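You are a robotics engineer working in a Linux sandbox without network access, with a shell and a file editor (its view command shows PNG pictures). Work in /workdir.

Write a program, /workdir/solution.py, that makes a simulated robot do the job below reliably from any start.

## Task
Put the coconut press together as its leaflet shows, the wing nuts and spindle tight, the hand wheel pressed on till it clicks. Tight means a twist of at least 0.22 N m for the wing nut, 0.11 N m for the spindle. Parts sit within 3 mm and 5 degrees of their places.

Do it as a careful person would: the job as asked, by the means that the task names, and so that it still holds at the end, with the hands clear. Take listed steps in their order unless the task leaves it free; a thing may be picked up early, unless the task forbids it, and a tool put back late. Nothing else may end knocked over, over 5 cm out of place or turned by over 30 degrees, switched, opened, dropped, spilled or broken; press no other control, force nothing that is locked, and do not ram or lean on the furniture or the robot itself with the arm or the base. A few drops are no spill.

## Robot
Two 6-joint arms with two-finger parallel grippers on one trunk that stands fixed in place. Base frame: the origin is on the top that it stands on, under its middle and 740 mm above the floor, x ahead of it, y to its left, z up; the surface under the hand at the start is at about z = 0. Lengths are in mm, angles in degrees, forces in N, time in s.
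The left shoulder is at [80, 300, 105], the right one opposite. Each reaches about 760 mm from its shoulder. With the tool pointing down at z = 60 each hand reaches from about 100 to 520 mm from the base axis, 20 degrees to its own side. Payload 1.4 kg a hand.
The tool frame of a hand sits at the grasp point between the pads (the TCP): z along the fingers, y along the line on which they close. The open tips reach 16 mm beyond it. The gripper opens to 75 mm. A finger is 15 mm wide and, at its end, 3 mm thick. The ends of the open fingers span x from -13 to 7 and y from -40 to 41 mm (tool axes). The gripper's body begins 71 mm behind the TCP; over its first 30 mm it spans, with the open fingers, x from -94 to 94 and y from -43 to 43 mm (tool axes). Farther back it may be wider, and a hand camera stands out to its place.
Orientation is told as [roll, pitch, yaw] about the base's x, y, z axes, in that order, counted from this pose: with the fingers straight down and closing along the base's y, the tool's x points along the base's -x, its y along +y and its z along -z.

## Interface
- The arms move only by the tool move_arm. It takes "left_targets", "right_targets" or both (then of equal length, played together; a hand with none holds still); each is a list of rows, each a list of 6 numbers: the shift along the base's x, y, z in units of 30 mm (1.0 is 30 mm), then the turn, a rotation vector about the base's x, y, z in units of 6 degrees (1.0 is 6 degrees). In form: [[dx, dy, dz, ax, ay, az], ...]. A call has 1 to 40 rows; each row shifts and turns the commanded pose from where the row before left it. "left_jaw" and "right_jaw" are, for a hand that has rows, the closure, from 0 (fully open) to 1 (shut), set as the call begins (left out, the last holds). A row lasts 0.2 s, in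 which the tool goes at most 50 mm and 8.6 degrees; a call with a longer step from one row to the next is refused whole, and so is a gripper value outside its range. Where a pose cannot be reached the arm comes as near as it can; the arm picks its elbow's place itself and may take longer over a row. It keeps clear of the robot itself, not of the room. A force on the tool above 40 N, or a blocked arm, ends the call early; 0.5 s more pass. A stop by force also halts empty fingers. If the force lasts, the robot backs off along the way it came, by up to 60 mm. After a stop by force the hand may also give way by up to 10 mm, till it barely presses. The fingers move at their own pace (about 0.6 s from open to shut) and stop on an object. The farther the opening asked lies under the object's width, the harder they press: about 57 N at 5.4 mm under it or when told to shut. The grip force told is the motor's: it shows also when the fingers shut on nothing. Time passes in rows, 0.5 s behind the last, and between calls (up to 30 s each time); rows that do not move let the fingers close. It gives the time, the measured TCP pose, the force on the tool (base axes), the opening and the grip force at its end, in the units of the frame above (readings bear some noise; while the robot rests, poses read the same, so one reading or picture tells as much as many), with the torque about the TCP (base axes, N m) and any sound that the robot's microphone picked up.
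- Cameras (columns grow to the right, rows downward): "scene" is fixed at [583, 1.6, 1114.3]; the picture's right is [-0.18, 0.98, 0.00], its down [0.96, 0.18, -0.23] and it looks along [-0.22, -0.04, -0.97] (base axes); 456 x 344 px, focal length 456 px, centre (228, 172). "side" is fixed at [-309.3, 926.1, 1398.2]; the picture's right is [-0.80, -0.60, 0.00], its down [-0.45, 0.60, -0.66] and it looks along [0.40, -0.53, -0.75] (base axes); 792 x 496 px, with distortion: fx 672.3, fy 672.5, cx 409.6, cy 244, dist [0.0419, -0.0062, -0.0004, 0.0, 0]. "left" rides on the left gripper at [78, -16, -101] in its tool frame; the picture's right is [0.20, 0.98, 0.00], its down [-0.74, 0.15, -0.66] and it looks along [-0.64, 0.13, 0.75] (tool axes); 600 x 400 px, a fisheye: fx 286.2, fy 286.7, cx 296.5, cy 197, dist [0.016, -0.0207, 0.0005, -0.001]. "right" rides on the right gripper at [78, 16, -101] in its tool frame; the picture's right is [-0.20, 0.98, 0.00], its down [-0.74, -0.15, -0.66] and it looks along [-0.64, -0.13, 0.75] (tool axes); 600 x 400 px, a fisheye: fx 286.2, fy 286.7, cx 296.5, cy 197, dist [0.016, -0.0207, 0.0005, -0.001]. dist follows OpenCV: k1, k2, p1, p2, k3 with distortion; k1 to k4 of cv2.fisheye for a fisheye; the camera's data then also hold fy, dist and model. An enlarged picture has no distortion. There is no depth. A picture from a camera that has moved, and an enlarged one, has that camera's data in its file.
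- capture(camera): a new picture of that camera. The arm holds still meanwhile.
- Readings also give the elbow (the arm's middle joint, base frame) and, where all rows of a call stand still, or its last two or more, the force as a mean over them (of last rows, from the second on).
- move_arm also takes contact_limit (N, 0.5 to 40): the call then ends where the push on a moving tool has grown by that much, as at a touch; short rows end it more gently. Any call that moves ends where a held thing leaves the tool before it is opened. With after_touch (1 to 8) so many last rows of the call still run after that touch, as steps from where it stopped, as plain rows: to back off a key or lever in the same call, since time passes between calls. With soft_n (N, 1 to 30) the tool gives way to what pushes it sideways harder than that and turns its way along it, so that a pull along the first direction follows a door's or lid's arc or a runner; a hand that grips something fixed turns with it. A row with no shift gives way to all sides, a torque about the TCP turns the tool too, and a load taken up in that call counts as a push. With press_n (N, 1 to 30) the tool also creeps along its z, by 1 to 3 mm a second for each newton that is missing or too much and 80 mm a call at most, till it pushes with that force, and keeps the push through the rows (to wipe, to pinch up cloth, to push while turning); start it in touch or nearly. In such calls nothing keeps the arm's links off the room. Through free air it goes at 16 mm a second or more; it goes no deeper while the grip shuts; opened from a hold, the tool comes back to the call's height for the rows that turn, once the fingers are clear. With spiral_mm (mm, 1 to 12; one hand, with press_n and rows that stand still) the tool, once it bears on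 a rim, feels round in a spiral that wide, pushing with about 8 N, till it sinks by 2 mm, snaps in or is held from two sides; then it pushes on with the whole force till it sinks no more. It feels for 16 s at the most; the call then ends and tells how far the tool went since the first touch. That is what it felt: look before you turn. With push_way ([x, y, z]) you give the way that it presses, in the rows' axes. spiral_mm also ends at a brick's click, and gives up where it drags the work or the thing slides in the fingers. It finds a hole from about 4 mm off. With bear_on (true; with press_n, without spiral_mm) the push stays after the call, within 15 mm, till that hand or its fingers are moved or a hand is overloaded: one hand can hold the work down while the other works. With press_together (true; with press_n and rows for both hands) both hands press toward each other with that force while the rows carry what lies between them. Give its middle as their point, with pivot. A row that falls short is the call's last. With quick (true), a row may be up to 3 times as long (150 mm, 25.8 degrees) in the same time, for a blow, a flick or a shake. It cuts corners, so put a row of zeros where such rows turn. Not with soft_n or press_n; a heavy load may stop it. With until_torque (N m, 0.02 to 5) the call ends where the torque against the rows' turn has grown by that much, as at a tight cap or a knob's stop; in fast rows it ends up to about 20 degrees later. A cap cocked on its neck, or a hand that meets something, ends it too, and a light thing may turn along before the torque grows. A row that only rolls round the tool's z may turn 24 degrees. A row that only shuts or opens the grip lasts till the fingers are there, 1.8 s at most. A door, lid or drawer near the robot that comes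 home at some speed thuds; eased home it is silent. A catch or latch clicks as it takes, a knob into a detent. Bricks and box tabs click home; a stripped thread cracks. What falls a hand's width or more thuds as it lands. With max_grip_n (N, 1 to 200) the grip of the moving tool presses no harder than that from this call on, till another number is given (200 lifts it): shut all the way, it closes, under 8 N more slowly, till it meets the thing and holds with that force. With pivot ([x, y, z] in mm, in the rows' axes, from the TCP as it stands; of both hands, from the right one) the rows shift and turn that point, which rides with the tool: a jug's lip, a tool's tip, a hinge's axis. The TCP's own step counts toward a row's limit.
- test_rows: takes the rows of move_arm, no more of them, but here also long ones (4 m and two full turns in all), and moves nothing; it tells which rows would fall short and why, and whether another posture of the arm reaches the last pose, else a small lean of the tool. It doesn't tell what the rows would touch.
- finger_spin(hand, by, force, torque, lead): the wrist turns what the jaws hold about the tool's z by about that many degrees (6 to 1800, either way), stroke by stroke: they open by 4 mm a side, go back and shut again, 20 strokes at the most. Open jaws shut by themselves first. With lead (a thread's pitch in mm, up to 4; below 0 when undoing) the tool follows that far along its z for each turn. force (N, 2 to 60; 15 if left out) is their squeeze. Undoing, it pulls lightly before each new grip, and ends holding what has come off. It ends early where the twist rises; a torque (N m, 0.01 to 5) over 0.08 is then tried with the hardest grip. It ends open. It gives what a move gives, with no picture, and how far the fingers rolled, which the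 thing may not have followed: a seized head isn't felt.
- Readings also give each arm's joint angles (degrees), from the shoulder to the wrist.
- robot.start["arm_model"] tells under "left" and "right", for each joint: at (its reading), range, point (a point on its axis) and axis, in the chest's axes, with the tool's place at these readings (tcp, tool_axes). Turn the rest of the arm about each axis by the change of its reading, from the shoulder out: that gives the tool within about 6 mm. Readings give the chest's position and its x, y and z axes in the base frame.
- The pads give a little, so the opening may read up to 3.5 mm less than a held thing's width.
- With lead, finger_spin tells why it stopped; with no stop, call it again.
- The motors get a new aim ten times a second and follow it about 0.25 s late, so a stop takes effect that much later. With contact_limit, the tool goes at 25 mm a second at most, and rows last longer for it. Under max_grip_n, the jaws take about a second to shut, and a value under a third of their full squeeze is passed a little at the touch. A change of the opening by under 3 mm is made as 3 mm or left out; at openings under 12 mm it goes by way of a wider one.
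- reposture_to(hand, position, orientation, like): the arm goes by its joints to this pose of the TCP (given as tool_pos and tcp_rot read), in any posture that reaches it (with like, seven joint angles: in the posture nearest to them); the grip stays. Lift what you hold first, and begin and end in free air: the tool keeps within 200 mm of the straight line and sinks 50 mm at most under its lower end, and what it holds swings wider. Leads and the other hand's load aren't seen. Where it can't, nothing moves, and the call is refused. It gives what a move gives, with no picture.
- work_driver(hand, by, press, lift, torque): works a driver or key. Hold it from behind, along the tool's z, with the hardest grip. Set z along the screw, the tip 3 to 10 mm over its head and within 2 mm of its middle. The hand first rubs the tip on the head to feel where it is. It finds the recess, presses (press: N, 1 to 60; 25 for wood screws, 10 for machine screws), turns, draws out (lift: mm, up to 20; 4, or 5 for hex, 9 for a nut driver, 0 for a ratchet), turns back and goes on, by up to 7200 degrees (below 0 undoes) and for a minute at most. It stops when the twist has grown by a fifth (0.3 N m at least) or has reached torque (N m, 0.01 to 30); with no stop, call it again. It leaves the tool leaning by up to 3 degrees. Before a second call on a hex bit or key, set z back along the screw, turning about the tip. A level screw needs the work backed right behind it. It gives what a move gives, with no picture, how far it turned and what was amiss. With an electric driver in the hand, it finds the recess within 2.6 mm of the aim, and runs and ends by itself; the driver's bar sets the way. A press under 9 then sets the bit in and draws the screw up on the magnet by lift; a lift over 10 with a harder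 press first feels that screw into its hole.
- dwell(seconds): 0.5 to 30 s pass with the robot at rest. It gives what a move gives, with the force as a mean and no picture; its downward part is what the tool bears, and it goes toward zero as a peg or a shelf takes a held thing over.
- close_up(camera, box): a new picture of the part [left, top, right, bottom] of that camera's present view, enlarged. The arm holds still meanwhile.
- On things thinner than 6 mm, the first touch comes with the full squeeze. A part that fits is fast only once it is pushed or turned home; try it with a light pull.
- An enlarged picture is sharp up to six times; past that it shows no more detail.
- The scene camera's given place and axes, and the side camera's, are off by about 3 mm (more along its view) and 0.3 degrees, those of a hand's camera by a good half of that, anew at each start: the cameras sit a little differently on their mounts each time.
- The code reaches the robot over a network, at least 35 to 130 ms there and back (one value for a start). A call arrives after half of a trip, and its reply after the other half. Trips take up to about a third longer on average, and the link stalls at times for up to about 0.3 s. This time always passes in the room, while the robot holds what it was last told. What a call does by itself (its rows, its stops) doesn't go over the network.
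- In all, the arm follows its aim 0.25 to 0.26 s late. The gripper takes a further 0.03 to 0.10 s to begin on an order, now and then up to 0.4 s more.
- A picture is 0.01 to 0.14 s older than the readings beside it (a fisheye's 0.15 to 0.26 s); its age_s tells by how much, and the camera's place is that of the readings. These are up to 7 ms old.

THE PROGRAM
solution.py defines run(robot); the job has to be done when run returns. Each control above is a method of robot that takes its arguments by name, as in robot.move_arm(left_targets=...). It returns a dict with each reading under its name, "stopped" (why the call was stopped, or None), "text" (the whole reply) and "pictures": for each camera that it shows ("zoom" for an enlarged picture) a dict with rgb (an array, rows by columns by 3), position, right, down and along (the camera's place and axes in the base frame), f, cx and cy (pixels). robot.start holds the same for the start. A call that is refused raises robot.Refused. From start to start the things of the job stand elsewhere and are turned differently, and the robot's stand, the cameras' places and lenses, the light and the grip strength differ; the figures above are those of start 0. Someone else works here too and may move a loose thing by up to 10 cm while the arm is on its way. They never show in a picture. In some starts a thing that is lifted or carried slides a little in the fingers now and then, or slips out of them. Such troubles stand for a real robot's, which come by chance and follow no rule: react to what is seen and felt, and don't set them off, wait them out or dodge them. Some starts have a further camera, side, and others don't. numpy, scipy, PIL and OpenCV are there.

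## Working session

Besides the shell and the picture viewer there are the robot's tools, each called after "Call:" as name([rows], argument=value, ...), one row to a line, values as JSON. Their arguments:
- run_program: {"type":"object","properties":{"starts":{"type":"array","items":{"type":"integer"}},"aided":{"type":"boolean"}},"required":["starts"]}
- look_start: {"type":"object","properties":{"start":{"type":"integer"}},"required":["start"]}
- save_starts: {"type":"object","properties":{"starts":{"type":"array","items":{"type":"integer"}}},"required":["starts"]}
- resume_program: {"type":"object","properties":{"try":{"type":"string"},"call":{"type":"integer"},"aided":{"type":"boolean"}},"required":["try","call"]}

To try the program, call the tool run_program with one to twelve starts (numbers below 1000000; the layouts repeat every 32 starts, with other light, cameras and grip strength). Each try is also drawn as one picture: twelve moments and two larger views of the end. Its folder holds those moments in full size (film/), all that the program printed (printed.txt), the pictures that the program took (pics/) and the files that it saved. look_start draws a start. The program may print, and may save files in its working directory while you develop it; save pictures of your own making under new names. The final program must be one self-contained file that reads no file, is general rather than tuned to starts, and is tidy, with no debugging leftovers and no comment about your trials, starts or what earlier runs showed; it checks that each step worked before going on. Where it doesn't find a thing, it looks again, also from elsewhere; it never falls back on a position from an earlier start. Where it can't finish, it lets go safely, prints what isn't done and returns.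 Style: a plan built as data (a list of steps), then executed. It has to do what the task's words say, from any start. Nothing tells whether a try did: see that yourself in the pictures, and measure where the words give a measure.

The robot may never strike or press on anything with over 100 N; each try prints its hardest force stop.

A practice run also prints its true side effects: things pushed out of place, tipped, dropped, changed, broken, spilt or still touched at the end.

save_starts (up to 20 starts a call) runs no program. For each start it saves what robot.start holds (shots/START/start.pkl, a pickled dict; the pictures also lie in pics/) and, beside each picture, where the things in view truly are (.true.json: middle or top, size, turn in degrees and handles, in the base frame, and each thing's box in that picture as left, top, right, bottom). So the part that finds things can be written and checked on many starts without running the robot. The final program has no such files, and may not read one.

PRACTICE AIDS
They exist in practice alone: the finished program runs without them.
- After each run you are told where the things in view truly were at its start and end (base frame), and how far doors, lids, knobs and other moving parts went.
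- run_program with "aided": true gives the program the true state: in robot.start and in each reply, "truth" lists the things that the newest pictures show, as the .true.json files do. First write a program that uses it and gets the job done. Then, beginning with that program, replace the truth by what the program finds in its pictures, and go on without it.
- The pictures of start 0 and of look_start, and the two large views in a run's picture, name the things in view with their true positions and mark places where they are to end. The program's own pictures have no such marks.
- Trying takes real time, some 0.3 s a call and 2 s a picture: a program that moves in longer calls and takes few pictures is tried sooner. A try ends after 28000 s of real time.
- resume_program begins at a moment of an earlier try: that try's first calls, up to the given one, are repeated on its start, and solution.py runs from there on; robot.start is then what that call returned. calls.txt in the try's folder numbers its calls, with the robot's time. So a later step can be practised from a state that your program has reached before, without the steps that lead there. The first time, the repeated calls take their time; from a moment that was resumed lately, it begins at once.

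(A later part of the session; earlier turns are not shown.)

```bash
cd /workdir && cat src/85_skills.py
```

```text
# ---------------------------------------------------------------- picking and placing

class Step:
    """A part and its seat, a frame on a support (None: the table); free: its turn about the vertical is free.

    gates: the heights above the seat at which the part has to pass something closely;
    slack: how exactly it has to be aimed there; leeway: how far it may be set toward the middle of the stand;
    finish: the Worker's method that ends the step; beside: other parts that show where the seat is;
    thread: its pitch, its turns and the twist that is tight.
    """

    def __init__(self, part, support, seat, gates, slack, leeway=0.0, free=True, finish="set_down", beside=(),
                 thread=(0, 0, 0)):
        self.part, self.support, self.offset, self.gates = part, support, seat, gates
        self.slack, self.leeway, self.free, self.finish, self.beside = slack, leeway, free, finish, beside
        self.pitch, self.turns, self.torque = thread

    def tolerance(self, thing):
        lean = np.clip(100 / thing.shape.radius, 1, 2)
        turn = 8 if self.free else np.degrees(self.slack / thing.shape.radius) + 0.2
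        return [self.slack, self.slack, 2.5, lean, lean, turn]


Choice = collections.namedtuple("Choice", "merit arm grip width opening way")


class Planner(Scout):
    """Chooses arm and grip for a step."""

    def seat(self, step):
        if not step.support:
            return step.offset
        seat = self.world[step.support].pose() @ step.offset
        inward = (self.world["stand"].pose() - seat)[:3, 3] * [1, 1, 0]
        return shifted(seat, unit(inward) * min(np.linalg.norm(inward), step.leeway))

    def table_merits(self, arm, thing, poses, which=slice(None)):
        """Merits of grips on a thing that lies at each of the poses: (pose, grip, like turn of the part)."""
        grips = grips_of(thing)
        tools = poses[:, None, None] @ alike(thing.kind) @ grips.frames[which, None]
        room = Room(self.world, arm, (thing,), [(thing.shape, poses[0])] if len(poses) == 1 else [], True)
        merits, level = np.full(tools.shape[:3], -1.0), np.abs(tools[..., 2, 1]) < 0.14
        gaps = np.broadcast_to(grips.openings[which, None], merits.shape)
        merits[level] = room.merits(tools[level], gaps[level], (0, 22, 55))
        return merits

    def seat_merits(self, arm, step):
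        """Merits of each grip (rows) for each way (columns) in which the part may be turned at its seat."""
        thing, seat, top = self.world[step.part], self.seat(step), max(step.gates)
        grips, ways = grips_of(thing), turns(15) if step.free else alike(thing.kind)
        room = Room(self.world, arm, (thing,), [] if step.free else [(thing.shape, seat)], True)
        lifts = (top - 5, top + 22) if step.pitch else (0, top / 2 + 6, top + 22)
        merits = room.merits(seat @ ways @ grips.frames[:, None], grips.openings[:, None], lifts)
        if step.pitch:
            merits = np.min([np.roll(merits, k, 1) for k in range(4)], axis=0)
        return merits, ways

    def best(self, arm, thing, pick, place, ways, which=slice(None)):
        """The best choice from the merits of picking (grip, like turn) and of placing (grip, way)."""
        grips, a, b = grips_of(thing), pick.max(1), place.max(1)
        merit = np.where(np.minimum(a, b) > 0, np.minimum(a, b) + 0.2 * (a + b) - grips.costs[which] + 1.5, 0)
        g = merit.argmax()
        like = alike(thing.kind)[pick[g].argmax()]
        return Choice(merit[g], arm, like @ grips.frames[which][g], grips.widths[which][g], grips.openings[which][g],
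                      ways[place[g].argmax()] @ inv(like))

    def choose(self, step):
        thing = self.world[step.part]
        return max((self.best(arm, thing, self.table_merits(arm, thing, thing.pose()[None])[0],
                              *self.seat_merits(arm, step)) for arm in self.arms), key=lambda choice: choice.merit)

    def free_places(self, thing, count):
        """Poses at random in which the thing would lie on bare table, well clear of all else."""
        world, rest = self.world, thing.kind.rests[0]
        cells = AREA[(ndimage.distance_transform_edt(world.top) * CELL > 45) & (world.bare > 0)]
        cells = cells[np.min([np.linalg.norm(cells - arm.base[:2], axis=1) for arm in self.arms], axis=0) < 470]
        cells = cells[self.random.integers(len(cells), size=40 * count)]
        poses = frame(np.c_[cells, np.zeros(len(cells))], spin(2, self.random.uniform(0, 360, len(cells)))) @ rest
        skin = thing.shape.skin[::len(thing.shape.skin) // 60 + 1]
        balls = placed(poses, np.c_[skin, np.zeros(len(skin))])
        bare = ndimage.map_coordinates(world.bare, np.moveaxis(balls[..., :2] - AREA[0, 0], -1, 0) / CELL, order=0)
        clear = Room(world, self.arms[0], (thing,)).apart(balls[..., :3].reshape(-1, 3)).reshape(len(poses), -1)
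        poses = poses[(clear.min(1) > 22) & bare.all(1)][:count]
        if not len(poses):
            raise Trouble("no free place on the table")
        return poses

    def onward(self, step, poses):
        """For each pose on the table, the merit of the best grip that takes the part from there to its seat."""
        thing, best = self.world[step.part], np.zeros(len(poses))
        for arm in self.arms:
            place = self.seat_merits(arm, step)[0]
            which = leading(thing, place)
            merits = np.minimum(self.table_merits(arm, thing, poses, which).max(2), place[which].max(1))
            best = np.maximum(best, (merits - 0.5 * grips_of(thing).costs[which]).max(1, initial=0))
        return best

    def relay(self, step):
        """The choice that best takes the part to a better place on the table, and the step to that place."""
        thing, found = self.world[step.part], []
        poses = self.free_places(thing, 250)
        onward = self.onward(step, poses)
        order = np.argsort(-onward)[:60]
        for arm in self.arms:
            pick = self.table_merits(arm, thing, thing.pose()[None])[0]
            which = leading(thing, pick)
            for k, place in zip(order, self.table_merits(arm, thing, poses[order], which)) if which else ():
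                choice = self.best(arm, thing, pick[which], place, alike(thing.kind), which)
                found.append((choice._replace(merit=choice.merit and choice.merit + onward[k] - 1.3), poses[k]))
        choice, pose = max(found, key=lambda entry: entry[0].merit, default=(Choice(0, *[None] * 5), None))
        return choice, Step(step.part, None, pose, (0,), 4, free=False)


def leading(thing, merits):
    """The numbers of the best few grips."""
    return [g for g in np.argsort(grips_of(thing).costs - merits.max(1) + 9 * (merits.max(1) <= 0))[:10]
            if merits[g].max() > 0]


class Worker(Planner):
    IN_HAND = [3, 1, 3, 3, 5, 3]

    def hover(self, thing, tool):
        """The lift of the tool at which its fingertips are well above the thing."""
        return apply(thing.pose(), thing.shape.corners)[:, 2].max() - tool[2, 3] + 42

    def pick(self, thing, choice):
        world, arm = self.world, choice.arm
        tool = lambda lift: shifted(thing.pose() @ choice.grip, lift * Z)
        high, arm.opening = self.hover(thing, tool(0)), choice.opening
        arm.barred.append(tool(0))
        self.go(arm, tool(high), gap=arm.opening)
        missing, lay = self.missing(), thing.local
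        world.orient(arm)
        if self.missing() != missing or not (world.look_at if thing.parent else world.confirm)(arm.camera, thing) \
                or thing.local is not lay:
            raise Trouble(f"things are not as they were at the {thing.name}")
        if not (Room(world, arm, (thing,)).spare(joints_for(tool(0), arm.base), arm.opening) > 0.4
                and arm.reaches(arm.line(tool(-1)))):
            raise Trouble(f"the hand cannot get to the {thing.name} this way")
        arm.glide(arm.line(tool(high - 20)), pace=10)
        if world.look_at(arm.camera, thing) == 0:
            raise Trouble(f"the {thing.name} is not where it was")
        arm.settle(tool(high - 20), PAD, [3, 3, 6, 3, 3, 3], 3)
        arm.glide(arm.line(tool(0)), pace=10)
        world.look_at(arm.camera, thing)
        if arm.settle(tool(0), PAD, [1.6, 1.6, 1.4, 2.5, 2.5, 3], 4)[1] > 2.2:
            raise Trouble(f"the fingers do not get round the {thing.name}")
        arm.jaws(0, rows=7, max_grip_n=grips_of(thing).force)
        trace("gripped", thing.name, arm.gap, arm.squeeze)
        if not choice.width - 4.5 < arm.gap < choice.width + 4:
            raise Trouble(f"the fingers did not get the {thing.name}")
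        arm.held = thing
        arm.drag.carry(min(thing.shape.radius / 350, 0.2))
        thing.hang_on(arm, [0.8, 1.2, 0.8, 1.5, 1.5, 1.5], self.IN_HAND)
        self.rise(arm, 35)
        self.check_hold(arm)
        arm.barred.pop()

    def check_hold(self, arm):
        thing = arm.held
        self.world.belief.loosen(thing.name, [0.1, 0.05, 0.1, 0.1, 0.2, 0.1])
        if not self.world.look_at(arm.camera, thing):
            raise Trouble(f"the {thing.name} is not in the hand as it was")
        trace("hold", thing.name, arm.gap, arm.squeeze, self.world.belief[thing.name])

    def measure(self, arm, step):
        """Look at the held part and at its seat with every camera that can see them."""
        world, thing = self.world, arm.held
        self.check_hold(arm)
        if step.support:
            around = [world[name] for name in (step.support, *step.beside)]
            points = np.vstack([apply(T, thing.shape.corners * [1.25, 1.25, 1]) for T in (thing.pose(), self.seat(step))])
            world.look(arm.camera, around, points)
            for camera in world.fixed:
                world.look(camera, [*around, thing], points)
            trace("relative", thing.name, (inv(self.seat(step)) @ thing.pose())[:3, 3], lean_of(thing.pose()), "sd", np.sqrt(np.diag(thing.seen_from(world[step.support])[1])))

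    def height(self, step):
        return self.world[step.part].pose()[2, 3] - self.seat(step)[2, 3]

    def misfit(self, step):
        """How far the part is from its seat, or from its thread, in multiples of what will do."""
        thing = self.world[step.part]
        T = inv(self.seat(step)) @ thing.pose()
        turn = 0 if step.free else wrap(yaw_of(T), 360 / thing.kind.fold)
        return max(np.hypot(*T[:2, 3]) / 2.4, (T[2, 3] - step.turns * step.pitch) / 2.4, -T[2, 3] / 4,
                   lean_of(T) / 4, abs(turn) / 4)

    def align(self, arm, step, tool, gate):
        """Hold the part just over a gate, exactly in line with its seat."""
        thing = arm.held
        arm.glide(arm.line(tool(gate + 4)), pace=8, free=gate == step.gates[0])
        for _ in range(3):
            self.measure(arm, step)
            foot = (inv(arm.pose()) @ thing.pose())[:3, 3]
            if not arm.settle(tool(gate + 4), foot, step.tolerance(thing))[0]:
                break

    def bring(self, arm, step, way):
        """Carry the held part over its seat; gives the tool's frame for each height of the part above it."""
        thing = arm.held
        tool = lambda lift: shifted(self.seat(step) @ way @ inv(thing.pose()) @ arm.pose(), lift * Z)
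        self.go(arm, tool(step.gates[0] + 22))
        self.world.orient(arm)
        self.measure(arm, step)
        self.align(arm, step, tool, step.gates[0])
        return tool

    def lower(self, arm, step, tool):
        """Lower the held part through its gates."""
        thing = arm.held
        for gate in step.gates:
            for attempt in range(5):
                if attempt or gate != step.gates[0]:
                    self.align(arm, step, tool, gate)
                arm.glide(arm.line(tool(max(gate - 7, -2))), pace=5, free=False)
                self.check_hold(arm)
                trace("gate", gate, self.height(step), arm.force, (inv(self.seat(step)) @ thing.pose())[:2, 3])
                if self.height(step) < gate - 3:
                    break
            else:
                raise Trouble(f"the {thing.name} does not go in")

    def set_down(self, arm, step, tool):
        thing, world = arm.held, self.world
        if step.support:
            self.lower(arm, step, tool)
        for _ in range(20):
            goal = max(self.height(step) - 12, -2.5)
            arm.glide(arm.line(tool(goal)), pace=5, free=False, still=2)
            trace("down", goal, self.height(step), arm.force, (inv(self.seat(step)) @ thing.pose())[:2, 3])
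            if goal <= -2.5 or self.height(step) > goal + 8:
                break
        self.measure(arm, step)
        if self.height(step) > 5:
            raise Trouble(f"the {thing.name} does not go down")
        self.release(arm, world["stand"] if step.support else None)
        seen = [world.look_at(camera, thing, [world[step.support]] if step.support else [])
                for camera in (arm.camera, *world.fixed)]
        trace("placed", thing.name, seen, (inv(self.seat(step)) @ thing.pose())[:3, 3], lean_of(thing.pose()), "in stand", (inv(world["stand"].pose()) @ thing.pose())[:3, 3])
        if not any(seen):
            raise Trouble(f"the {thing.name} is not where it was put")

    def release(self, arm, parent):
        arm.held.hang_on(parent, [0.7, 0.7, 0.7, 0.7, 0.7, 1], [2, 2, 2, 2, 2, 2])
        arm.held = None
        self.let_go(arm)

    def let_go(self, arm):
        arm.jaws(arm.opening, rows=3)
        arm.drag.carry(0)
        self.rise(arm, 20)

    def carry_out(self, step, choice):
        trace("choose", step.part, step.support, choice.arm.name, choice.merit, choice.width, lean_of(DOWN @ choice.grip[:3, :3]), self.seat(step)[:3, 3])
        self.clear_for(choice.arm)
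        self.pick(self.world[step.part], choice)
        getattr(self, step.finish)(choice.arm, step, self.bring(choice.arm, step, choice.way))

    def take_to_seat(self, step):
        """Take the part to its seat, by way of a better place on the table where no good grip does it at once."""
        choice = self.choose(step)
        for count in range(3):
            if choice.merit > (0 if count else 1.6):
                break
            first, relay = self.relay(step)
            if first.merit <= (choice.merit and choice.merit + 0.25):
                break
            self.carry_out(relay, first)
            choice = self.choose(step)
        if choice.merit <= 0:
            for arm in self.arms:
                arm.barred.clear()
            raise Trouble(f"no grip takes the {step.part} to its seat")
        self.carry_out(step, choice)

    def lay_down(self, arm, step):
        """Put the held part on a free place on the table."""
        thing = arm.held
        poses, ways = self.free_places(thing, 150), alike(thing.kind)
        tools = poses[:, None] @ ways @ inv(thing.pose()) @ arm.pose()
        merits = Room(self.world, arm, alone=True).merits(tools, arm.opening, (0, 22, 55))
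        worth = np.where(merits > 0, merits + self.onward(step, poses)[:, None] - np.abs(tools[..., 2, 1]), -9)
        k, way = np.unravel_index(worth.argmax(), worth.shape)
        aside = Step(step.part, None, poses[k], (0,), 4, free=False)
        self.rise(arm, 10)
        self.set_down(arm, aside, self.bring(arm, aside, ways[way]))

    def suppose_seated(self, step, yaw=0.0):
        self.world[step.part].put(step.offset @ flat(0, 0, yaw, step.turns * step.pitch), [1] * 6,
                                  self.world[step.support], [3, 3, 4, 4, 4, 30 if step.free else 5])

    def unload(self, arm, step):
        """Be rid of the held part: let go of it at its seat or lay it down, if it is still in the hand."""
        world, thing = self.world, arm.held
        thing.play = 2.5 * np.array(self.IN_HAND)
        if not world.look_at(arm.camera, thing) and arm.gap < 6:
            arm.held, T = None, inv(self.seat(step)) @ thing.pose()
            if np.hypot(*T[:2, 3]) < 40:
                self.suppose_seated(step, yaw_of(T))
            else:
                world.lose(thing)
            self.let_go(arm)
        elif self.misfit(step) < 1:
            self.release(arm, world["stand"])
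        else:
            self.lay_down(arm, step)

    def recover(self, step):
        """After trouble: get the hands empty and clear, and see where the part is."""
        thing = self.world[step.part]
        for arm in self.arms:
            if arm.held:
                self.unload(arm, step)
            elif Room(self.world, arm).clearance(joints_for(arm.pose(), arm.base)) < 12:
                self.let_go(arm)
        if thing.known and thing.parent:
            self.recheck(thing)
        thing.sure = False
```

```bash
cd /workdir && cat src/87_thread.py src/90_main.py dev/t_wh.py dev/t_plan.py dev/harness.py
```

```text
# ---------------------------------------------------------------- threads and the push fit

TURNING = {"nut": Grips(200, (0, 44, 8, jaw_frames(across(90), range(20, 71, 5), 6))),
           "spindle": Grips(200, (0, 27.6, 9, jaw_frames(across(90), range(20, 76, 5), about=57)))}

Swing = collections.namedtuple("Swing", "merit arm grip first length")


class Fitter(Worker):
    """Turns parts home in strokes about the vertical, with the hand leaning as far as its reach asks."""

    def swing_for(self, arm, step):
        """The best range of headings, clockwise from the first, through which the hand can go round the part."""
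        thing, grips = self.world[step.part], TURNING[step.part.split()[-1]]
        tools = frame(self.seat(step)[:3, 3]) @ turns(5) @ grips.frames[:, None]
        room = Room(self.world, arm, (thing,), alone=True)
        merits = least = room.merits(tools, grips.openings[0], (0, max(self.height(step), 0)))
        swings = []
        for count in range(1, 23):
            least = np.minimum(least, np.roll(merits, count, 1))
            worth = (least > 0) * (np.minimum(least, 0.6) + 0.1 * least + count / 15 - grips.costs[:, None] / 2)
            g, k = np.unravel_index(worth.argmax(), worth.shape)
            swings.append(Swing(worth[g, k], arm, grips.frames[g], 5.0 * k, 5.0 * count))
        return max(swings[13:], key=lambda swing: swing.merit)

    def heading(self, swing):
        middle = swing.first - swing.length / 2
        return middle + wrap(yaw_of(swing.arm.pose() @ inv(swing.grip)) - middle)

    def round_part(self, step, swing, heading, lift=0.0):
        """The tool's frame about the part, at a heading."""
        return flat(*self.seat(step)[:2, 3], heading, self.world[step.part].pose()[2, 3] + lift) @ swing.grip

    def arc(self, step, swing, to, sink=0.0):
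        """Readings for the way round the part to a heading, going down by sink."""
        start = self.heading(swing)
        shares = np.linspace(0, 1, int(abs(to - start) / 10) + 2)[1:]
        return [swing.arm.readings_for(self.round_part(step, swing, start + share * (to - start), -share * sink))
                for share in shares]

    def hold_heading(self, step, swing):
        """The first heading at which the jaws meet a wing nut squarely: on its hub, or on the tips of its wings."""
        thing, headings = self.world[step.part], swing.first - np.arange(0, 90, 2.0)
        off = np.abs(wrap(headings - yaw_of(thing.pose()), 180))
        return headings[np.argmax((off < 16) | (off > 81))] if thing.kind.fold else swing.first

    def take_thread(self, arm, step, tool):
        """Set the held part on its thread, turn it under a light push, and pull; true if it stays."""
        axis, rest = frame(self.seat(step)[:3, 3]), step.turns * step.pitch
        hold = inv(axis) @ tool(0)
        turned_by = lambda turn, height: arm.readings_for(axis @ flat(0, 0, -turn, height) @ hold)
        arm.glide(arm.line(tool(rest - 7)), pace=5, free=False)
        arm.follow([turned_by(turn, rest - 7) for turn in range(0, 46, 5)], pace=15, free=False, until_torque=0.5)
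        self.measure(arm, step)
        low = self.height(step)
        arm.follow([turned_by(45, height) for height in (rest, rest + 9)], pace=5, free=False, still=2)
        self.measure(arm, step)
        trace("thread", low, self.height(step), arm.force, (inv(self.seat(step)) @ arm.held.pose())[:2, 3])
        if self.height(step) > min(low + 4, rest + 4.5):
            return False
        arm.follow([turned_by(45, rest - 1)], pace=5, free=False)
        return True

    def screw(self, arm, step, tool):
        thing = arm.held
        for attempt in range(4):
            if self.take_thread(arm, step, tool):
                break
            self.align(arm, step, tool, step.gates[-1])
        else:
            raise Trouble(f"the {thing.name} does not take its thread")
        self.release(arm, self.world[step.support])
        yaw = yaw_of(inv(self.seat(step)) @ thing.pose())
        thing.put(step.offset @ flat(0, 0, yaw, (step.turns - 0.1) * step.pitch), [0.2, 0.2, 0.5, 0.2, 0.2, 5],
                  self.world[step.support], [0, 0, 2, 0, 0, 20])

    def encircle(self, step, swing):
        """Bring the open jaws round the part to where a stroke begins."""
        arm, thing = swing.arm, self.world[step.part]
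        arm.glide(self.arc(step, swing, self.hold_heading(step, swing)), pace=46, still=0)
        if not self.world.look_at(arm.camera, thing, [self.world[step.support]]):
            raise Trouble(f"the {thing.name} is not on its thread")
        arm.settle(self.round_part(step, swing, self.hold_heading(step, swing)), PAD, [2.5, 2.5, 3, 4, 4, 8], 3)

    def twist(self, arm, step):
        """The torque about the part's axis against a clockwise turn, with the joints' friction in it."""
        return arm.torque[2] + np.cross(arm.pose()[:3, 3] - self.seat(step)[:3, 3], arm.force)[2] / 1000

    def stroke(self, step, swing, gently):
        """Take the part, turn it clockwise and let go; true if the twist rose. Gently: step by step, until tight."""
        arm, thing, enough = swing.arm, self.world[step.part], 0.2 + 1.8 * step.torque
        self.encircle(step, swing)
        start, end = self.heading(swing), swing.first - swing.length
        if gently:
            arm.jaws(0, rows=1, max_grip_n=200)
            for heading in np.arange(start - 3, max(end, start - 60), -3):
                arm.follow([arm.readings_for(self.round_part(step, swing, heading))], pace=15, free=False, still=2)
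                trace("twist", heading, self.heading(swing), self.twist(arm, step), arm.gap, arm.force, arm.torque)
                if self.twist(arm, step) > enough:
                    break
            risen = self.twist(arm, step) > enough
        else:
            path = self.arc(step, swing, end, (start - end) / 360 * step.pitch)
            risen = not arm.follow(path, pace=40, wait=2, still=0, free=False, gap=0, max_grip_n=200,
                                   until_torque=step.torque + 0.2) or self.twist(arm, step) > enough - 0.1
        turn = self.heading(swing) - start
        trace("stroke", thing.name, self.height(step), yaw_of(thing.pose()), start, turn, arm.gap, arm.force, self.twist(arm, step), risen)
        thing.local = nudge(thing.local, np.r_[0, 0, turn / 360 * step.pitch, 0, 0, turn])
        self.world.belief.loosen(thing.name, [0.02, 0.02, 0.08 * step.pitch, 0.02, 0.02, 15 if risen else 5])
        arm.jaws(arm.opening, rows=1)
        return risen

    def tighten(self, step):
        thing = self.world[step.part]
        swing = max((self.swing_for(arm, step) for arm in self.arms), key=lambda swing: swing.merit)
        arm = swing.arm
        arm.opening = TURNING[step.part.split()[-1]].openings[0]
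        trace("swing", arm.name, swing.merit, lean_of(DOWN @ swing.grip[:3, :3]), swing.first, swing.length)
        if swing.merit <= 0:
            raise Trouble(f"no hand can turn the {thing.name}")
        self.clear_for(arm)
        tool = self.round_part(step, swing, self.hold_heading(step, swing))
        self.go(arm, shifted(tool, (self.hover(thing, tool) - 15) * Z), gap=arm.opening)
        self.world.orient(arm)
        self.world.look_at(arm.camera, thing, [self.world[step.support]])
        arm.glide(arm.line(self.round_part(step, swing, self.hold_heading(step, swing))), pace=10)
        risen = tight = False
        for _ in range(int((self.height(step) / step.pitch + 1.5) * 8)):
            gently, risen = risen, self.stroke(step, swing, risen)
            tight = gently and risen
            if tight:
                break
        self.world.look_at(arm.camera, thing, [self.world[step.support]])
        self.rise(arm, 20)
        if not tight or self.height(step) > 2.5:
            raise Trouble(f"the {thing.name} does not get tight")
# ---------------------------------------------------------------- the job

PLAN = [
    Step("beaker", "stand", flat(0, RING_Y, z=PLATE), (44, 6), 0.7),
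    Step("pan", "stand", flat(0, 0, z=DECK), (12,), 0.8, free=False),
    Step("sieve", "pan", flat(0, 0, z=4.2), (8,), 0.8),
    Step("bag", "sieve", flat(0, 0, z=4.7), (16,), 0.7, 0.3, beside=("pan",)),
    Step("cylinder", "pan", flat(0, 0, z=4.1), (70, 9), 0.8, 0.5, beside=("bag",)),
    Step("piston", "cylinder", flat(0, 0, z=51), (37,), 0.7, 0.6),
    Step("crossbar", "stand", flat(0, 0, z=SHOULDER), (26,), 0.6, free=False),
    Step("first nut", "stand", flat(POST_X, 0, z=SHOULDER + 12), (14,), 0.5, finish="screw", thread=(1.5, 6, 0.22)),
    Step("second nut", "stand", flat(-POST_X, 0, z=SHOULDER + 12), (14,), 0.5, finish="screw", thread=(1.5, 6, 0.22)),
    Step("spindle", "crossbar", flat(0, 0, z=0.6), (21.5,), 0.6, finish="screw", thread=(5, 4, 0.11)),
    Step("wheel", "spindle", flat(0, 0, z=63.7), (11,), 0.6, finish="press_on"),
]


class Job(Fitter):
    ATTEMPTS = 7

    def attempt(self, step):
        thing = self.world[step.part]
        self.take_stock()
        if not thing.known:
            self.search()
        if not thing.known:
            self.suppose_seated(step)
            raise Trouble(f"the {thing.name} is not on the table")
        if self.misfit(step) > 1:
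            self.take_to_seat(step)
            if self.misfit(step) > 1:
                raise Trouble(f"the {thing.name} does not sit right")
        if step.pitch:
            self.tighten(step)

    def do(self, step):
        """Carry out a step, trying again after trouble; true if it is done."""
        for count in range(self.ATTEMPTS):
            try:
                if count:
                    self.recover(step)
                self.attempt(step)
                return True
            except MISHAPS as trouble:
                print(f"{step.part}: {trouble}")
                trace("TROUBLE", step.part, trouble, where=True)
        return False

    def stand_down(self, step):
        """Leave the hands empty and clear of the work."""
        for arm in self.arms:
            actions = [lambda: arm.held and self.unload(arm, step)] * 2
            for action in (*actions, lambda: arm.held or self.let_go(arm), lambda: self.park(arm)):
                try:
                    action()
                except MISHAPS as trouble:
                    print(f"{arm.name} arm: {trouble}")
def press_on(self, arm, step, tool):
    W=self.world; th=arm.held; rb=arm.robot
    checkpoint(self, rb, 'over wheel')
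    def rep(tag):
        W.belief.loosen(th.name,[.3,.3,.3,.5,.5,.5]); W.look(arm.camera,[th,W['crossbar'],W['spindle']],apply(th.pose(),th.shape.corners*[1.5,1.5,2]))
        T=inv(self.seat(step))@th.pose(); t=DEV['truth']['wheel'][0][1]
        trace('X',tag,'rel',T[:3,3],'lean',lean_of(T),'F',arm.force,'T',arm.torque,'aim-q',arm.aim-arm.q,'true',t['centre'],t['yaw'],t['tilt'],arm.reply['stopped'],'|',[l for l in arm.reply['text'].split('\n') if not l.startswith(('left','right','chest','time'))])
    for h in (8,3):
        arm.glide(arm.line(tool(h)),pace=4,free=False,still=2); rep('down %d'%h)
    for f in range(5,46,5):
        q=arm.readings_for(tool(self.height(step)-1)); foot=(inv(arm.pose())@th.pose())[:3,3]
        aim=q+arm.drag.lead(q,0)+arm.drag.give(q,-f*Z,foot)
        ok=arm.send(list(np.linspace(arm.aim,aim,4)[1:])+[aim]*3); rep('push %d'%f)
        if not ok or any('click' in str(v) for k,v in arm.reply.items() if k not in('truth','pictures')): print({k:v for k,v in arm.reply.items() if k not in('truth','pictures') and not k.startswith(('left','right'))}); break
    q=arm.readings_for(tool(self.height(step))); arm.send(list(np.linspace(arm.aim,q+arm.drag.lead(q,0),5)[1:])); rep('ease')
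    arm.follow(arm.line(tool(self.height(step)+8)),pace=4,free=False,still=2); rep('pull')
    arm.follow(arm.line(tool(self.height(step)-1)),pace=4,free=False,still=2)
    self.release(arm,W['spindle']); rep('released')
Fitter.press_on=press_on
def run(robot):
    rb = Log(robot)
    try:
        w = restore('/workdir/runs/026_start12/cp_wheel.pkl', rb); W=w.world
        W.arms[1].drag.reset(np.arange(12,18),0,np.repeat([3,.8],3))
        w.__class__=Job; W.bare,W.warm=W.top*0,W.top*0; W.hope=W.top*0.; W.refuted,W.ghosts=[],{}
        for a in w.arms: a.barred=[]; a.opening=75
        for t in W.things.values(): t.sure=True
        w.sweep()
        print(w.do(PLAN[10])); compare(W,['spindle','wheel'])
        for a in w.arms: w.park(a)
    except Exception: traceback.print_exc()
    finally: rb.save()
RESUME = None; STEPS = range(11); QUIET = True
def run(robot):
    rb = Log(robot); w = None
    try:
        names = [s.part for s in PLAN]; steps = [PLAN[k] for k in STEPS]; step = None
        if RESUME:
            w = restore('/workdir/runs/%s/cp_%s.pkl' % (RESUME[0], RESUME[1].replace(' ', '_')), rb); steps = [s for s in steps if names.index(s.part) >= names.index(RESUME[1])]
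        else:
            w = Job(rb); w.begin(); compare(w.world); checkpoint(w, rb, 'begun')
        for step in steps:
            checkpoint(w, rb, step.part); ok = w.do(step); compare(w.world, [step.part, 'stand'])
            if not ok: print('NOT DONE', step.part); break
        checkpoint(w, rb, 'end'); w.stand_down(step)
    except Exception: traceback.print_exc()
    finally: rb.save()

# ---- development harness
import pickle, time, traceback, os, sys
np.set_printoptions(precision=2, suppress=True, linewidth=250)
NM = {'press stand':'stand','drip pan':'pan','sieve disc':'sieve','pulp bag':'bag','press cylinder':'cylinder','piston':'piston','enamel beaker':'beaker','spindle block':'block','wing nut':'nut','crossbar':'crossbar','hand wheel':'wheel','spindle':'spindle','press leaflet':'leaflet'}
DEV = dict(n=0, t=0.0, ov=0, truth={}, t0=time.time(), file=None, moves=[], pic=0)
class Log:
    def __init__(s, robot, first=0):
        s.r = robot; s.start = robot.start; s.Refused = robot.Refused; s.spent = {}; DEV['n'] = first; s.note(robot.start)
    def note(s, r):
        DEV['t'] = r.get('time', DEV['t']); DEV['pic'] += len(r.get('pictures') or {})
        tr = r.get('truth') or []
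        if isinstance(tr, dict): tr = tr.get('things', [])
        for nm in {t['name'] for t in tr}:
            if nm in NM: DEV['truth'][NM[nm]] = [(DEV['n'], t) for t in tr if t['name'] == nm]
    def __getattr__(s, n):
        def f(**k):
            t = time.time(); r = getattr(s.r, n)(**k); a = s.spent.setdefault(n, [0, 0]); a[0] += 1; a[1] += time.time() - t
            DEV['n'] += 1; s.note(r)
            if n not in ('capture', 'close_up'):
                DEV['moves'].append((DEV['n'], n, k, {a: b for a, b in r.items() if a != 'pictures'}))
                for key in r:
                    if 'sound' in key or 'hear' in key: trace('SOUND', key, r[key])
            return r
        return f
    def save(s):
        pickle.dump(DEV['moves'], open('moves.pkl', 'wb')); print({k: (v[0], round(v[1])) for k, v in s.spent.items()}, 'real', round(time.time() - DEV['t0']), 'cpu', round(time.process_time()), 'sim', DEV['t'])
def fmt(a):
    if isinstance(a, (float, np.floating)): return '%.2f' % a
    if isinstance(a, (np.ndarray, tuple, list)):
        try: return '[' + ' '.join('%.2f' % v for v in np.ravel(np.array(a, float))) + ']'
        except Exception: pass
    return str(a)
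def trace(*a, fit=None, where=False):
    if where: a += (' < '.join('%s:%d' % (x.name, x.lineno) for x in traceback.extract_tb(sys.exc_info()[2])[::-1][:6]),)
    if DEV['file'] is None: DEV['file'] = open('trace.txt', 'w')
    tag = ''
    if fit is not None:
        DEV['ov'] += 1; tag = ' ov%04d' % DEV['ov']
        im = np.ascontiguousarray(fit.view.rgb.clip(0, 255).astype(np.uint8)[..., ::-1])
        p = fit.visible(fit.view, fit.pose, 7)[0]
        for u, v in fit.view.project(p): cv2.circle(im, (int(u * 16), int(v * 16)), 14, (0, 0, 255), -1, cv2.LINE_AA, 4)
        cv2.putText(im, '%d ' % DEV['ov'] + ' '.join(fmt(x) for x in a[:5]), (4, 16), 0, 0.55, (0, 255, 255), 1, cv2.LINE_AA)
        cv2.imwrite('ov%04d.jpg' % DEV['ov'], im, [cv2.IMWRITE_JPEG_QUALITY, 80])
    DEV['file'].write('%d %.0f ' % (DEV['n'], DEV['t']) + ' '.join(fmt(x) for x in a) + tag + '\n'); DEV['file'].flush()
def compare(world, names=None):
    for name, th in world.things.items():
        if names and name not in names: continue
        tr = DEV['truth'].get(name.split()[-1])
        if not th.known: trace('cmp', name, 'UNKNOWN'); continue
        T = th.pose(); c = apply(T, th.shape.centre)
        if not tr: trace('cmp', name, c, 'no truth'); continue
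        n, t = min(tr, key=lambda e: np.linalg.norm(np.array(e[1]['centre']) - c))
        trace('cmp', name, c, 'err', c - t['centre'], 'yaw', yaw_of(T), t['yaw'], 'lean', lean_of(T), t['tilt'], 'at', n)
def shared():
    d = {('g', k): v for k, v in globals().items() if isinstance(v, type) and v.__module__ == Shape.__module__}
    d.update({('k', k): v for k, v in KINDS.items()}); d.update({('s', k): v.shape for k, v in KINDS.items()})
    d.update({('m', 0): ARM_FOOT, ('m', 1): MAST}); return d
def checkpoint(obj, rb, tag):
    ids = {id(v): k for k, v in shared().items()}; ids[id(rb)] = ('r', 0)
    class P(pickle.Pickler):
        def persistent_id(s, o): return ids.get(id(o))
    for arm in obj.arms: arm.reply = {k: v for k, v in arm.reply.items() if k != 'pictures'}
    P(open('cp_%s.pkl' % tag.replace(' ', '_'), 'wb')).dump((DEV['n'], obj)); trace('CHECKPOINT', tag, DEV['n'])
def restore(path, rb):
    d = shared(); d['r', 0] = rb
    class U(pickle.Unpickler):
        def persistent_load(s, k): return d[k]
    DEV['n'], obj = U(open(path, 'rb')).load(); return obj
```

```bash
cd /workdir && cat src/80_moves.py src/70_plan.py src/40_belief.py
```

```text
# ---------------------------------------------------------------- getting about, and finding things

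class Scout:
    """Moves the arms through free air, and keeps the picture of the table up to date."""
    PARKINGS = ((45, 0), (0, 40), (70, 15), (20, -12))         # turns of the left and the right arm

    def __init__(self, robot):
        self.world, self.random = World(robot), np.random.default_rng(1)
        self.arms = self.world.arms

    def drive(self, arm, joints, last=None, **options):
        """Go round all that is in the way to true joint angles; last is the reading to end at."""
        route = Room(self.world, arm).route(joints, 20 if arm.calibrated else 40)
        path = [q - arm.bias for q in route]
        arm.glide(path if last is None else path[:-1] + [last], **options)

    def go(self, arm, goal, **options):
        self.drive(arm, joints_for(goal, arm.base), arm.readings_for(goal), **options)

    def rise(self, arm, least):
        """Go straight up by least, and farther until the hand is clear, as far as the arm reaches."""
        lifts = np.arange(5.0, 125, 5)
        q = joints_for(shifted(arm.pose(), np.outer(lifts, Z)), arm.base)
        count = np.argmin(np.r_[arm.ease(q) > 1, False])
        if count:
            clear = Room(self.world, arm).clearance(q[:count])
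            enough = (lifts[:count] >= least) & (clear > min(12, clear.max() - 2))
            arm.glide(arm.line(shifted(arm.pose(), lifts[enough.argmax() if enough.any() else count - 1] * Z)), pace=12)

    def park(self, arm, turn=None):
        turn = self.PARKINGS[0][self.arms.index(arm)] if turn is None else turn
        rest = REST + turn * np.eye(6)[0]
        if travel(arm.q + arm.bias, rest) > 60:
            self.drive(arm, rest, pace=46)

    def clear_for(self, arm):
        self.park(arm.other)

    def viewpoint(self, arm, target, distance, steep):
        """True joint angles from which the hand's camera sees the target past its fingers; None if there are none."""
        camera, room, count = inv(arm.pose()) @ arm.camera.pose(), Room(self.world, arm, alone=True), 3000
        turn, pitch, side = self.random.uniform((-180, -80, -35), (180, 30, 35), (count, 3)).T
        R = spin(2, turn) @ spin(1, pitch) @ spin(0, side) @ DOWN
        sight = R @ unit(camera[:3, 2] - 0.25 * camera[:3, 1])
        eyes = target - distance * self.random.uniform(0.8, 1.3, (count, 1)) * sight
        q = joints_for(frame(eyes - R @ camera[:3, 3], R), arm.base)
        merit = -steep * sight[:, 2] - travel(q, arm.q) / 5000
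        left = np.flatnonzero((arm.ease(q) > 8) & (sight[:, 2] < -0.4))
        left = left[np.argsort(-merit[left])][:200]
        for k in left[room.clearance(q[left]) > (30 if arm.calibrated else 55)] if len(left) else ():
            if not any(shape.hides(apply(back, [target - 60 * sight[k]]), apply(back, eyes[k]))[0]
                       for shape, back, _ in room.shapes):
                return q[k]
        return None

    def face(self, target, distance, steep=1.0, arms=None):
        """Turn the camera of the nearest hand that can on a point; gives that arm, or None."""
        for arm in arms or sorted(self.arms, key=lambda arm: np.linalg.norm(arm.base - target)):
            q = self.viewpoint(arm, target, distance, steep) if arms or arm.calibrated else None
            if q is not None:
                self.clear_for(arm)
                self.drive(arm, q, gap=OPENING)
                return arm
        return None

    def calibrate(self, arm):
        """Learn the arm's errors from views of the things near it."""
        world, views = self.world, 0
        places = sorted((thing.pose()[:3, 3] for thing in world.things.values() if thing.known),
                        key=lambda p: np.linalg.norm(p - arm.base - [300, 0, -100]))
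        for target in [(world["stand"].pose()[:3, 3] + places[0]) / 2, *places[:5]]:
            if views < 2 and self.face(target, 330, arms=[arm]) and world.orient(arm):
                arm.calibrated, views = True, views + 1
                trace("calibrated", arm.name, arm.bias)
        if not arm.calibrated:
            raise Trouble(f"the {arm.name} hand's camera recognises nothing")

    def missing(self):
        return [thing for thing in self.world.things.values() if not thing.known]

    def sweep(self):
        """Search the fixed cameras' views for what is missing, with the arms parked this way and that."""
        world = self.world
        for turns_ in self.PARKINGS:
            for arm, turn in zip(self.arms, turns_):
                self.park(arm, turn)
            for camera in world.fixed:
                world.find(camera, self.missing())
                for thing in world.things.values():
                    if thing.known and thing not in world.met[camera.name] and world.look_at(camera, thing):
                        world.met[camera.name].add(thing)
            if not self.missing():
                break
        world.note_clutter()

    def explore(self):
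        """Search with a hand's camera where a missing thing is likeliest to be; false if all has been searched."""
        world = self.world
        within = np.min([np.linalg.norm(AREA - arm.base[:2], axis=2) for arm in self.arms], axis=0) < 720
        hope = ndimage.gaussian_filter(world.hope * (world.top & ~world.warm) * within, 10)
        if hope.max() < 0.02:
            return False
        target = AREA[np.unravel_index(hope.argmax(), hope.shape)]
        world.hope[np.linalg.norm(AREA - target, axis=2) < 70] *= 0.3
        arm = self.face(np.r_[target, 0], 310)
        trace("explore", target, hope.max(), arm and arm.name, [thing.name for thing in self.missing()])
        if arm:
            world.orient(arm)
            world.find(arm.camera, self.missing())
        return True

    def recheck(self, thing):
        """Look at a thing from new sides; forget its place if it is not there."""
        world, loose = self.world, thing.parent is None
        thing.sure = False
        for steep in (1.0, 0.0, -0.3):
            arm = self.face(apply(thing.pose(), thing.shape.centre), 250, steep)
            if arm:
                world.orient(arm)
                if loose and (not thing.known or thing.sure or world.confirm(arm.camera, thing) is not None):
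                    return
                if not loose and world.look_at(arm.camera, thing):
                    return
        world.lose(thing)

    def take_stock(self, looks=10):
        """See each loose thing with a hand's camera, and search for those that are missing."""
        for _ in range(looks):
            unsure = [thing for thing in self.world.things.values()
                      if thing.known and thing.parent is None and not thing.sure and thing.name != "leaflet"]
            if unsure:
                self.recheck(unsure[-1])
            elif not (self.missing() and self.explore()):
                break

    def search(self):
        """Search the whole table anew."""
        self.world.hope = np.maximum(self.world.hope, 0.3)
        self.sweep()
        self.take_stock(20)

    def begin(self):
        """Find the things, and learn the errors of cameras and arms."""
        world = self.world
        for arm in self.arms:
            world.check_mount(arm)
        world.find(world.fixed[0], [world["stand"], world["leaflet"]])
        self.sweep()
        if not world["stand"].known:
            raise Trouble("the stand is not to be found")
        for arm in self.arms:
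            self.calibrate(arm)
        self.take_stock(16)
# ---------------------------------------------------------------- keeping clear, and choosing grips

class Room:
    """What one arm has to keep clear of, but for some things; extra shapes count as well.

    alone: take the other arm to be parked.
    """
    OWN = 8                                 # the robot keeps its arms at least this far from its own body

    def __init__(self, world, arm, but=(), extra=(), alone=False):
        self.arm = arm
        shapes = world.obstacles((*but, arm.held)) + list(extra)
        self.shapes = [(shape, inv(pose), apply(pose, shape.centre)) for shape, pose in shapes]
        other = arm.other
        self.other = other.balls(PARKED[other.name], other.gap) if alone else other.bulk()
        self.other = self.other[self.other[:, 3] > 9]
        reach = np.vstack([AREA[world.top > 0], [(0, -410)]] + [apply(pose, shape.corners)[:, :2]
                                                                for shape, pose in world.shapes()])
        self.far, self.right = max(reach[:, 0].max(), 600) + 10, reach[:, 1].min() - 80

    def apart(self, points):
        """How far points lie from the things and the room's walls."""
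        gaps, square = np.minimum(self.far - points[:, 0], points[:, 1] - self.right), (points ** 2).sum(1)
        for shape, back, centre in self.shapes:
            near = np.flatnonzero(square - 2 * points @ centre + centre @ centre < (shape.radius + shape.NEAR) ** 2)
            margin = self.OWN * (shape in (ARM_FOOT, MAST))
            gaps[near] = np.minimum(gaps[near], shape.distance(apply(back, points[near])) - margin)
        return gaps

    def gaps(self, balls):
        points = balls[..., :3].reshape(-1, 3)
        gaps = np.minimum(points[:, 2], self.apart(points))
        near = np.flatnonzero(((points > self.other[:, :3].min(0) - 130)
                               & (points < self.other[:, :3].max(0) + 130)).all(1))
        for *centre, radius in self.other:
            gaps[near] = np.minimum(gaps[near], np.linalg.norm(points[near] - centre, axis=1) - radius - 15)
        return gaps.reshape(balls.shape[:-1]) - balls[..., 3]

    def spare(self, q, gap):
        """The arm's clearance for close work, in multiples of what each part of it needs."""
        balls = self.arm.balls(q, gap)[..., :-2, :]
        return (self.gaps(balls) / np.interp(balls[..., 3], (2, 8, 20, 46), (1.6, 4, 7, 12))).min(-1)

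    def clearance(self, q):
        """The clearance in mm of the arm and its load."""
        arm = self.arm
        balls = arm.balls(q, arm.gap)[..., :-2, :]
        if arm.held:
            skin = apply(inv(arm.pose()) @ arm.held.pose(), arm.held.shape.skin)
            balls = np.concatenate([balls, placed(chain(q, arm.base)[0], np.c_[skin, np.full(len(skin), 3)])], -2)
        return self.gaps(balls).min(-1)

    def passable(self, a, b, ends, margin):
        """Is the straight way between two sets of joint angles free? Near the route's ends less room will do."""
        q = np.linspace(a, b, int(travel(a, b) / 14) + 2)
        need = np.min([np.minimum(margin, clear - 3 + 0.15 * travel(q, end)) for end, clear in ends], axis=0)
        return (self.clearance(q) > need).all()

    def route(self, goal, margin=20):
        """True joint angles that lead from where the arm is to goal."""
        arm, random = self.arm, np.random.default_rng(0)
        start = joints_for(arm.pose(), arm.base)
        ends = [(q, self.clearance(q)) for q in (start, goal)]
        if self.passable(start, goal, ends, margin):
            return [goal]
        for count, spread in ((60, 0.6), (160, 1.0), (300, 1.8)):
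            share = random.uniform(-0.3, 1.3, (count, 1)).clip(0, 1)
            vias = start + share * (goal - start) + spread * random.normal(size=(count, 6)) * [8, 12, 14, 14, 10, 18]
            vias += spread * random.uniform(size=(count, 1)) * [0, -35, 0, 8, 0, 0]
            vias = vias.clip(LOW + arm.bias + 5, HIGH + arm.bias - 5)
            nodes = np.vstack([start, goal, vias[(self.clearance(vias) > margin) & (arm.ease(vias) > 0)]])
            lean = chain(nodes, arm.base)[0][:, 2, :3]
            cost = travel(nodes[:, None], nodes) + 40 + 300 * np.linalg.norm(lean[:, None] - lean, axis=2)
            free = set()
            for _ in range(6 * count):
                length, before = dijkstra(cost, indices=1, return_predecessors=True)
                if np.isinf(length[0]):
                    break
                legs = [(0, before[0])]
                while legs[-1][1] != 1:
                    legs.append((legs[-1][1], before[legs[-1][1]]))
                for i, j in legs:
                    if (i, j) not in free and not self.passable(nodes[i], nodes[j], ends, margin):
                        cost[i, j] = cost[j, i] = 0
                        break
                    free.add((i, j))
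                else:
                    return [nodes[j] for _, j in legs]
        if margin > 8:
            return self.route(goal, margin / 2)
        raise Trouble("no free way for the arm")

    def merits(self, tools, gaps, lifts):
        """How good tool poses are to work at, coming straight from above; above zero they will do."""
        q = joints_for(shifted(tools[..., None, :, :], np.outer(lifts, Z)), self.arm.base)
        merit = np.minimum((self.arm.ease(q).min(-1) - 2.5) / 14, 1)
        for T in self.arm.barred:
            merit[np.linalg.norm((tools - T) * [1, 1, 1, 0.015], axis=(-2, -1)) < 0.3] = -1
        ease = merit.copy()
        for k, gap in itertools.product(range(len(lifts)), np.unique(gaps)):
            left = (merit > 0) & (gaps == gap)
            if left.any():
                merit[left] = np.minimum(merit[left], (self.spare(q[left][:, k], gap) - 1) / 1.5)
        return np.where(merit > 0, merit + 0.3 * ease, -1)


def travel(a, b):
    """About how far the hand goes between two sets of joint angles, in mm."""
    return np.linalg.norm((a - b) * [7, 6, 5, 3.5, 3, 2], axis=-1)


PAD = np.array([-1.0, 0, 9])                # the point between the pads that a part is held at


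def jaw_frames(sites, tilts, floor=None, about=None):
    """Tool frames in a part's frame, with the jaws leaning about their closing line.

    sites: (x, y, direction of closing); floor: the height that the fingertips reach down to;
    about: instead of that, the height of the pads' middle.
    """
    frames = []
    for (x, y, yaw), tilt in itertools.product(sites, tilts):
        R = rot(Z * (yaw - 90)) @ rot(-Y * tilt) @ DOWN
        z = about or floor + 7 * np.cos(np.radians(tilt)) + 7.5 * abs(np.sin(np.radians(tilt)))
        frames.append(frame([x, y, z] - R @ PAD, R))
    return frames


class Grips:
    """Ways to take a part with a squeeze of force.

    Each family is (cost, the part's width there, the room left on each side of it, frames).
    """

    def __init__(self, force, *families):
        self.force, self.frames = force, np.array([T for *_, frames in families for T in frames])
        costs, self.widths, play = np.array([figures for *figures, frames in families for _ in frames]).T
        self.openings = np.minimum(self.widths + 2 * play, OPENING)
        self.costs = costs + np.abs(np.degrees(np.arctan2(self.frames[:, 2, 0], -self.frames[:, 2, 2]))) / 200


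def turns(step):
    """Frames turned about z, all the way round."""
    return frame(R=spin(2, np.arange(0, 360, step)))


def alike(kind):
    """The turns about its z that leave a part as it is."""
    return turns(360 / kind.fold if kind.fold else 15)


def on_wall(radius, angles):
    return [(radius * np.cos(np.radians(a)), radius * np.sin(np.radians(a)), a + flip)
            for a in angles for flip in (0, 180)]


def across(*directions):
    return [(0, 0, direction) for direction in directions]


TILTS = range(-40, 61, 10)
GRIPS = {
    "beaker": Grips(12, (0, 52, 9, jaw_frames(across(90), TILTS, 23))),
    "pan": Grips(45, (0, 3, 7, jaw_frames(on_wall(64.5, range(-65, 246, 10)), range(-20, 41, 10), 7.5))),
    "sieve": Grips(30, (0, 16, 11, jaw_frames(across(90), TILTS, 8.5))),
    "bag": Grips(20, (0, 23, 11, jaw_frames(across(90), TILTS, 54.5))),
    "cylinder": Grips(45, (0, 3, 8, jaw_frames(on_wall(46.3, [0]), TILTS, 73))),
    "piston": Grips(40, (0, 24, 11, jaw_frames(across(90), TILTS, 29.5))),
    "crossbar": Grips(55, (0, 31.7, 9, jaw_frames(across(90), TILTS, 3)),
                      (0.2, 28.5, 9, jaw_frames(across(*range(-75, 76, 15)), TILTS, 14.3))),
    "nut": Grips(40, (0, 20.7, 9, jaw_frames(across(90), TILTS, 3.5)),
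                 (0.2, 20.7, 9, jaw_frames(across(75, 105), TILTS, 3.5)),
                 (0.5, 20.7, 10, jaw_frames(across(60, 120), TILTS, 3.5))),
    "spindle": Grips(50, (0, 27.6, 10, jaw_frames(across(90), [*range(-140, -29, 10), *range(30, 141, 5)], about=57))),
    "wheel": Grips(55, (0, 48.5, 9, jaw_frames(across(30), range(-40, 81, 10), about=19.5)),
                   (0.5, 54.6, 8, jaw_frames(across(0), range(-40, 81, 10), about=19.5))),
}


def grips_of(thing):
    return GRIPS[thing.name.split()[-1]]
# ---------------------------------------------------------------- what is known, and how well

class Trouble(Exception):
    """A step went wrong in a way that another try may mend."""


MISHAPS = (Trouble, ValueError, np.linalg.LinAlgError)


class Belief:
    """A Kalman filter over named blocks of small corrections."""

    def __init__(self):
        self.x, self.P, self.at = np.zeros(0), np.zeros((0, 0)), {}

    def __getitem__(self, key):
        return self.x[self.at[key]]

    def restart(self, key, sigma, J=None):
        """Set a block to zero, uncertain by sigma (or by a covariance) on top of what J takes from the others."""
        sigma = np.asarray(sigma, float)
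        if key not in self.at:
            self.at[key] = slice(len(self.x), len(self.x) + len(sigma))
            self.x, self.P = np.pad(self.x, (0, len(sigma))), np.pad(self.P, (0, len(sigma)))
        at = self.at[key]
        J = np.zeros((len(sigma), len(self.x))) if J is None else np.pad(J, ((0, 0), (0, len(self.x) - J.shape[1])))
        cross = J @ self.P
        own = cross @ J.T + (np.diag(sigma ** 2) if sigma.ndim == 1 else sigma)
        self.x[at], self.P[at], self.P[:, at] = 0, cross, cross.T
        self.P[at, at] = own

    def loosen(self, key, sigma, keep=1.0):
        at = self.at[key]
        self.x[at] *= keep
        self.P[at] *= keep
        self.P[:, at] *= keep
        self.P[at, at] += np.diag(np.square(sigma))

    def slope(self, pose, keys):
        """The value of the function pose, and how it changes with the blocks named."""
        T, J = pose(), np.zeros((6, len(self.x)))
        for key in set(keys):
            for i in range(len(self.x))[self.at[key]]:
                self.x[i] += 1e-3
                J[:, i] = between(T, pose()) / 1e-3
                self.x[i] -= 1e-3
        return T, J

    def learn(self, pose, keys, found, H, pull, floor):
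        """Take in a fit: pose() was found at found, with information H and the remaining pull."""
        soften = np.linalg.inv(np.eye(6) + H @ floor)
        H, pull, before = soften @ H, soften @ pull, self.x.copy()
        for _ in range(3):
            T, J = self.slope(pose, keys)
            gain = self.P @ J.T @ np.linalg.inv(np.eye(6) + H @ J @ self.P @ J.T)
            self.x = before + gain @ (H @ (between(T, found) + J @ (self.x - before)) + pull)
        self.P = self.P - gain @ H @ J @ self.P
        self.P = (self.P + self.P.T) / 2


class Thing:
    """Something with a pose: in the room, or on a parent that carries it along."""

    def __init__(self, belief, name, kind=None):
        self.belief, self.name, self.kind = belief, name, kind
        self.shape = kind.shape if kind else None
        self.local = self.parent = None
        self.sure = False                           # whether a hand's camera has seen it where it is
        self.play = np.zeros(6)                     # how far it may shift unnoticed

    @property
    def known(self):
        return self.local is not None and getattr(self.parent, "known", True)

    @property
    def keys(self):
        return [self.name] + (self.parent.keys if self.parent else [])

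    def pose(self):
        if self.local is None:
            raise Trouble(f"the {self.name} is lost")
        T = nudge(self.local, self.belief[self.name])
        return self.parent.pose() @ T if self.parent else T

    def put(self, local, sigma, parent=None, play=(0,) * 6):
        self.local, self.parent, self.play = local, parent, np.array(play, float)
        self.belief.restart(self.name, sigma)
        return self

    def hang_on(self, parent, sigma, play):
        """Change the parent; the pose stays, and gets less sure by sigma."""
        above = parent.pose if parent else frame
        local, J = self.belief.slope(lambda: inv(above()) @ self.pose(), self.keys + (parent.keys if parent else []))
        self.local, self.parent, self.play = local, parent, np.array(play, float)
        self.belief.restart(self.name, sigma, J)

    def seen_from(self, other, stirred=False):
        """The pose in the other's frame and its covariance; if stirred, as if it had shifted by its play."""
        T, J = self.belief.slope(lambda: inv(other.pose()) @ self.pose(), self.keys + other.keys)
        own = J[:, self.belief.at[self.name]] * self.play * stirred
        return T, J @ self.belief.P @ J.T + own @ own.T
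```

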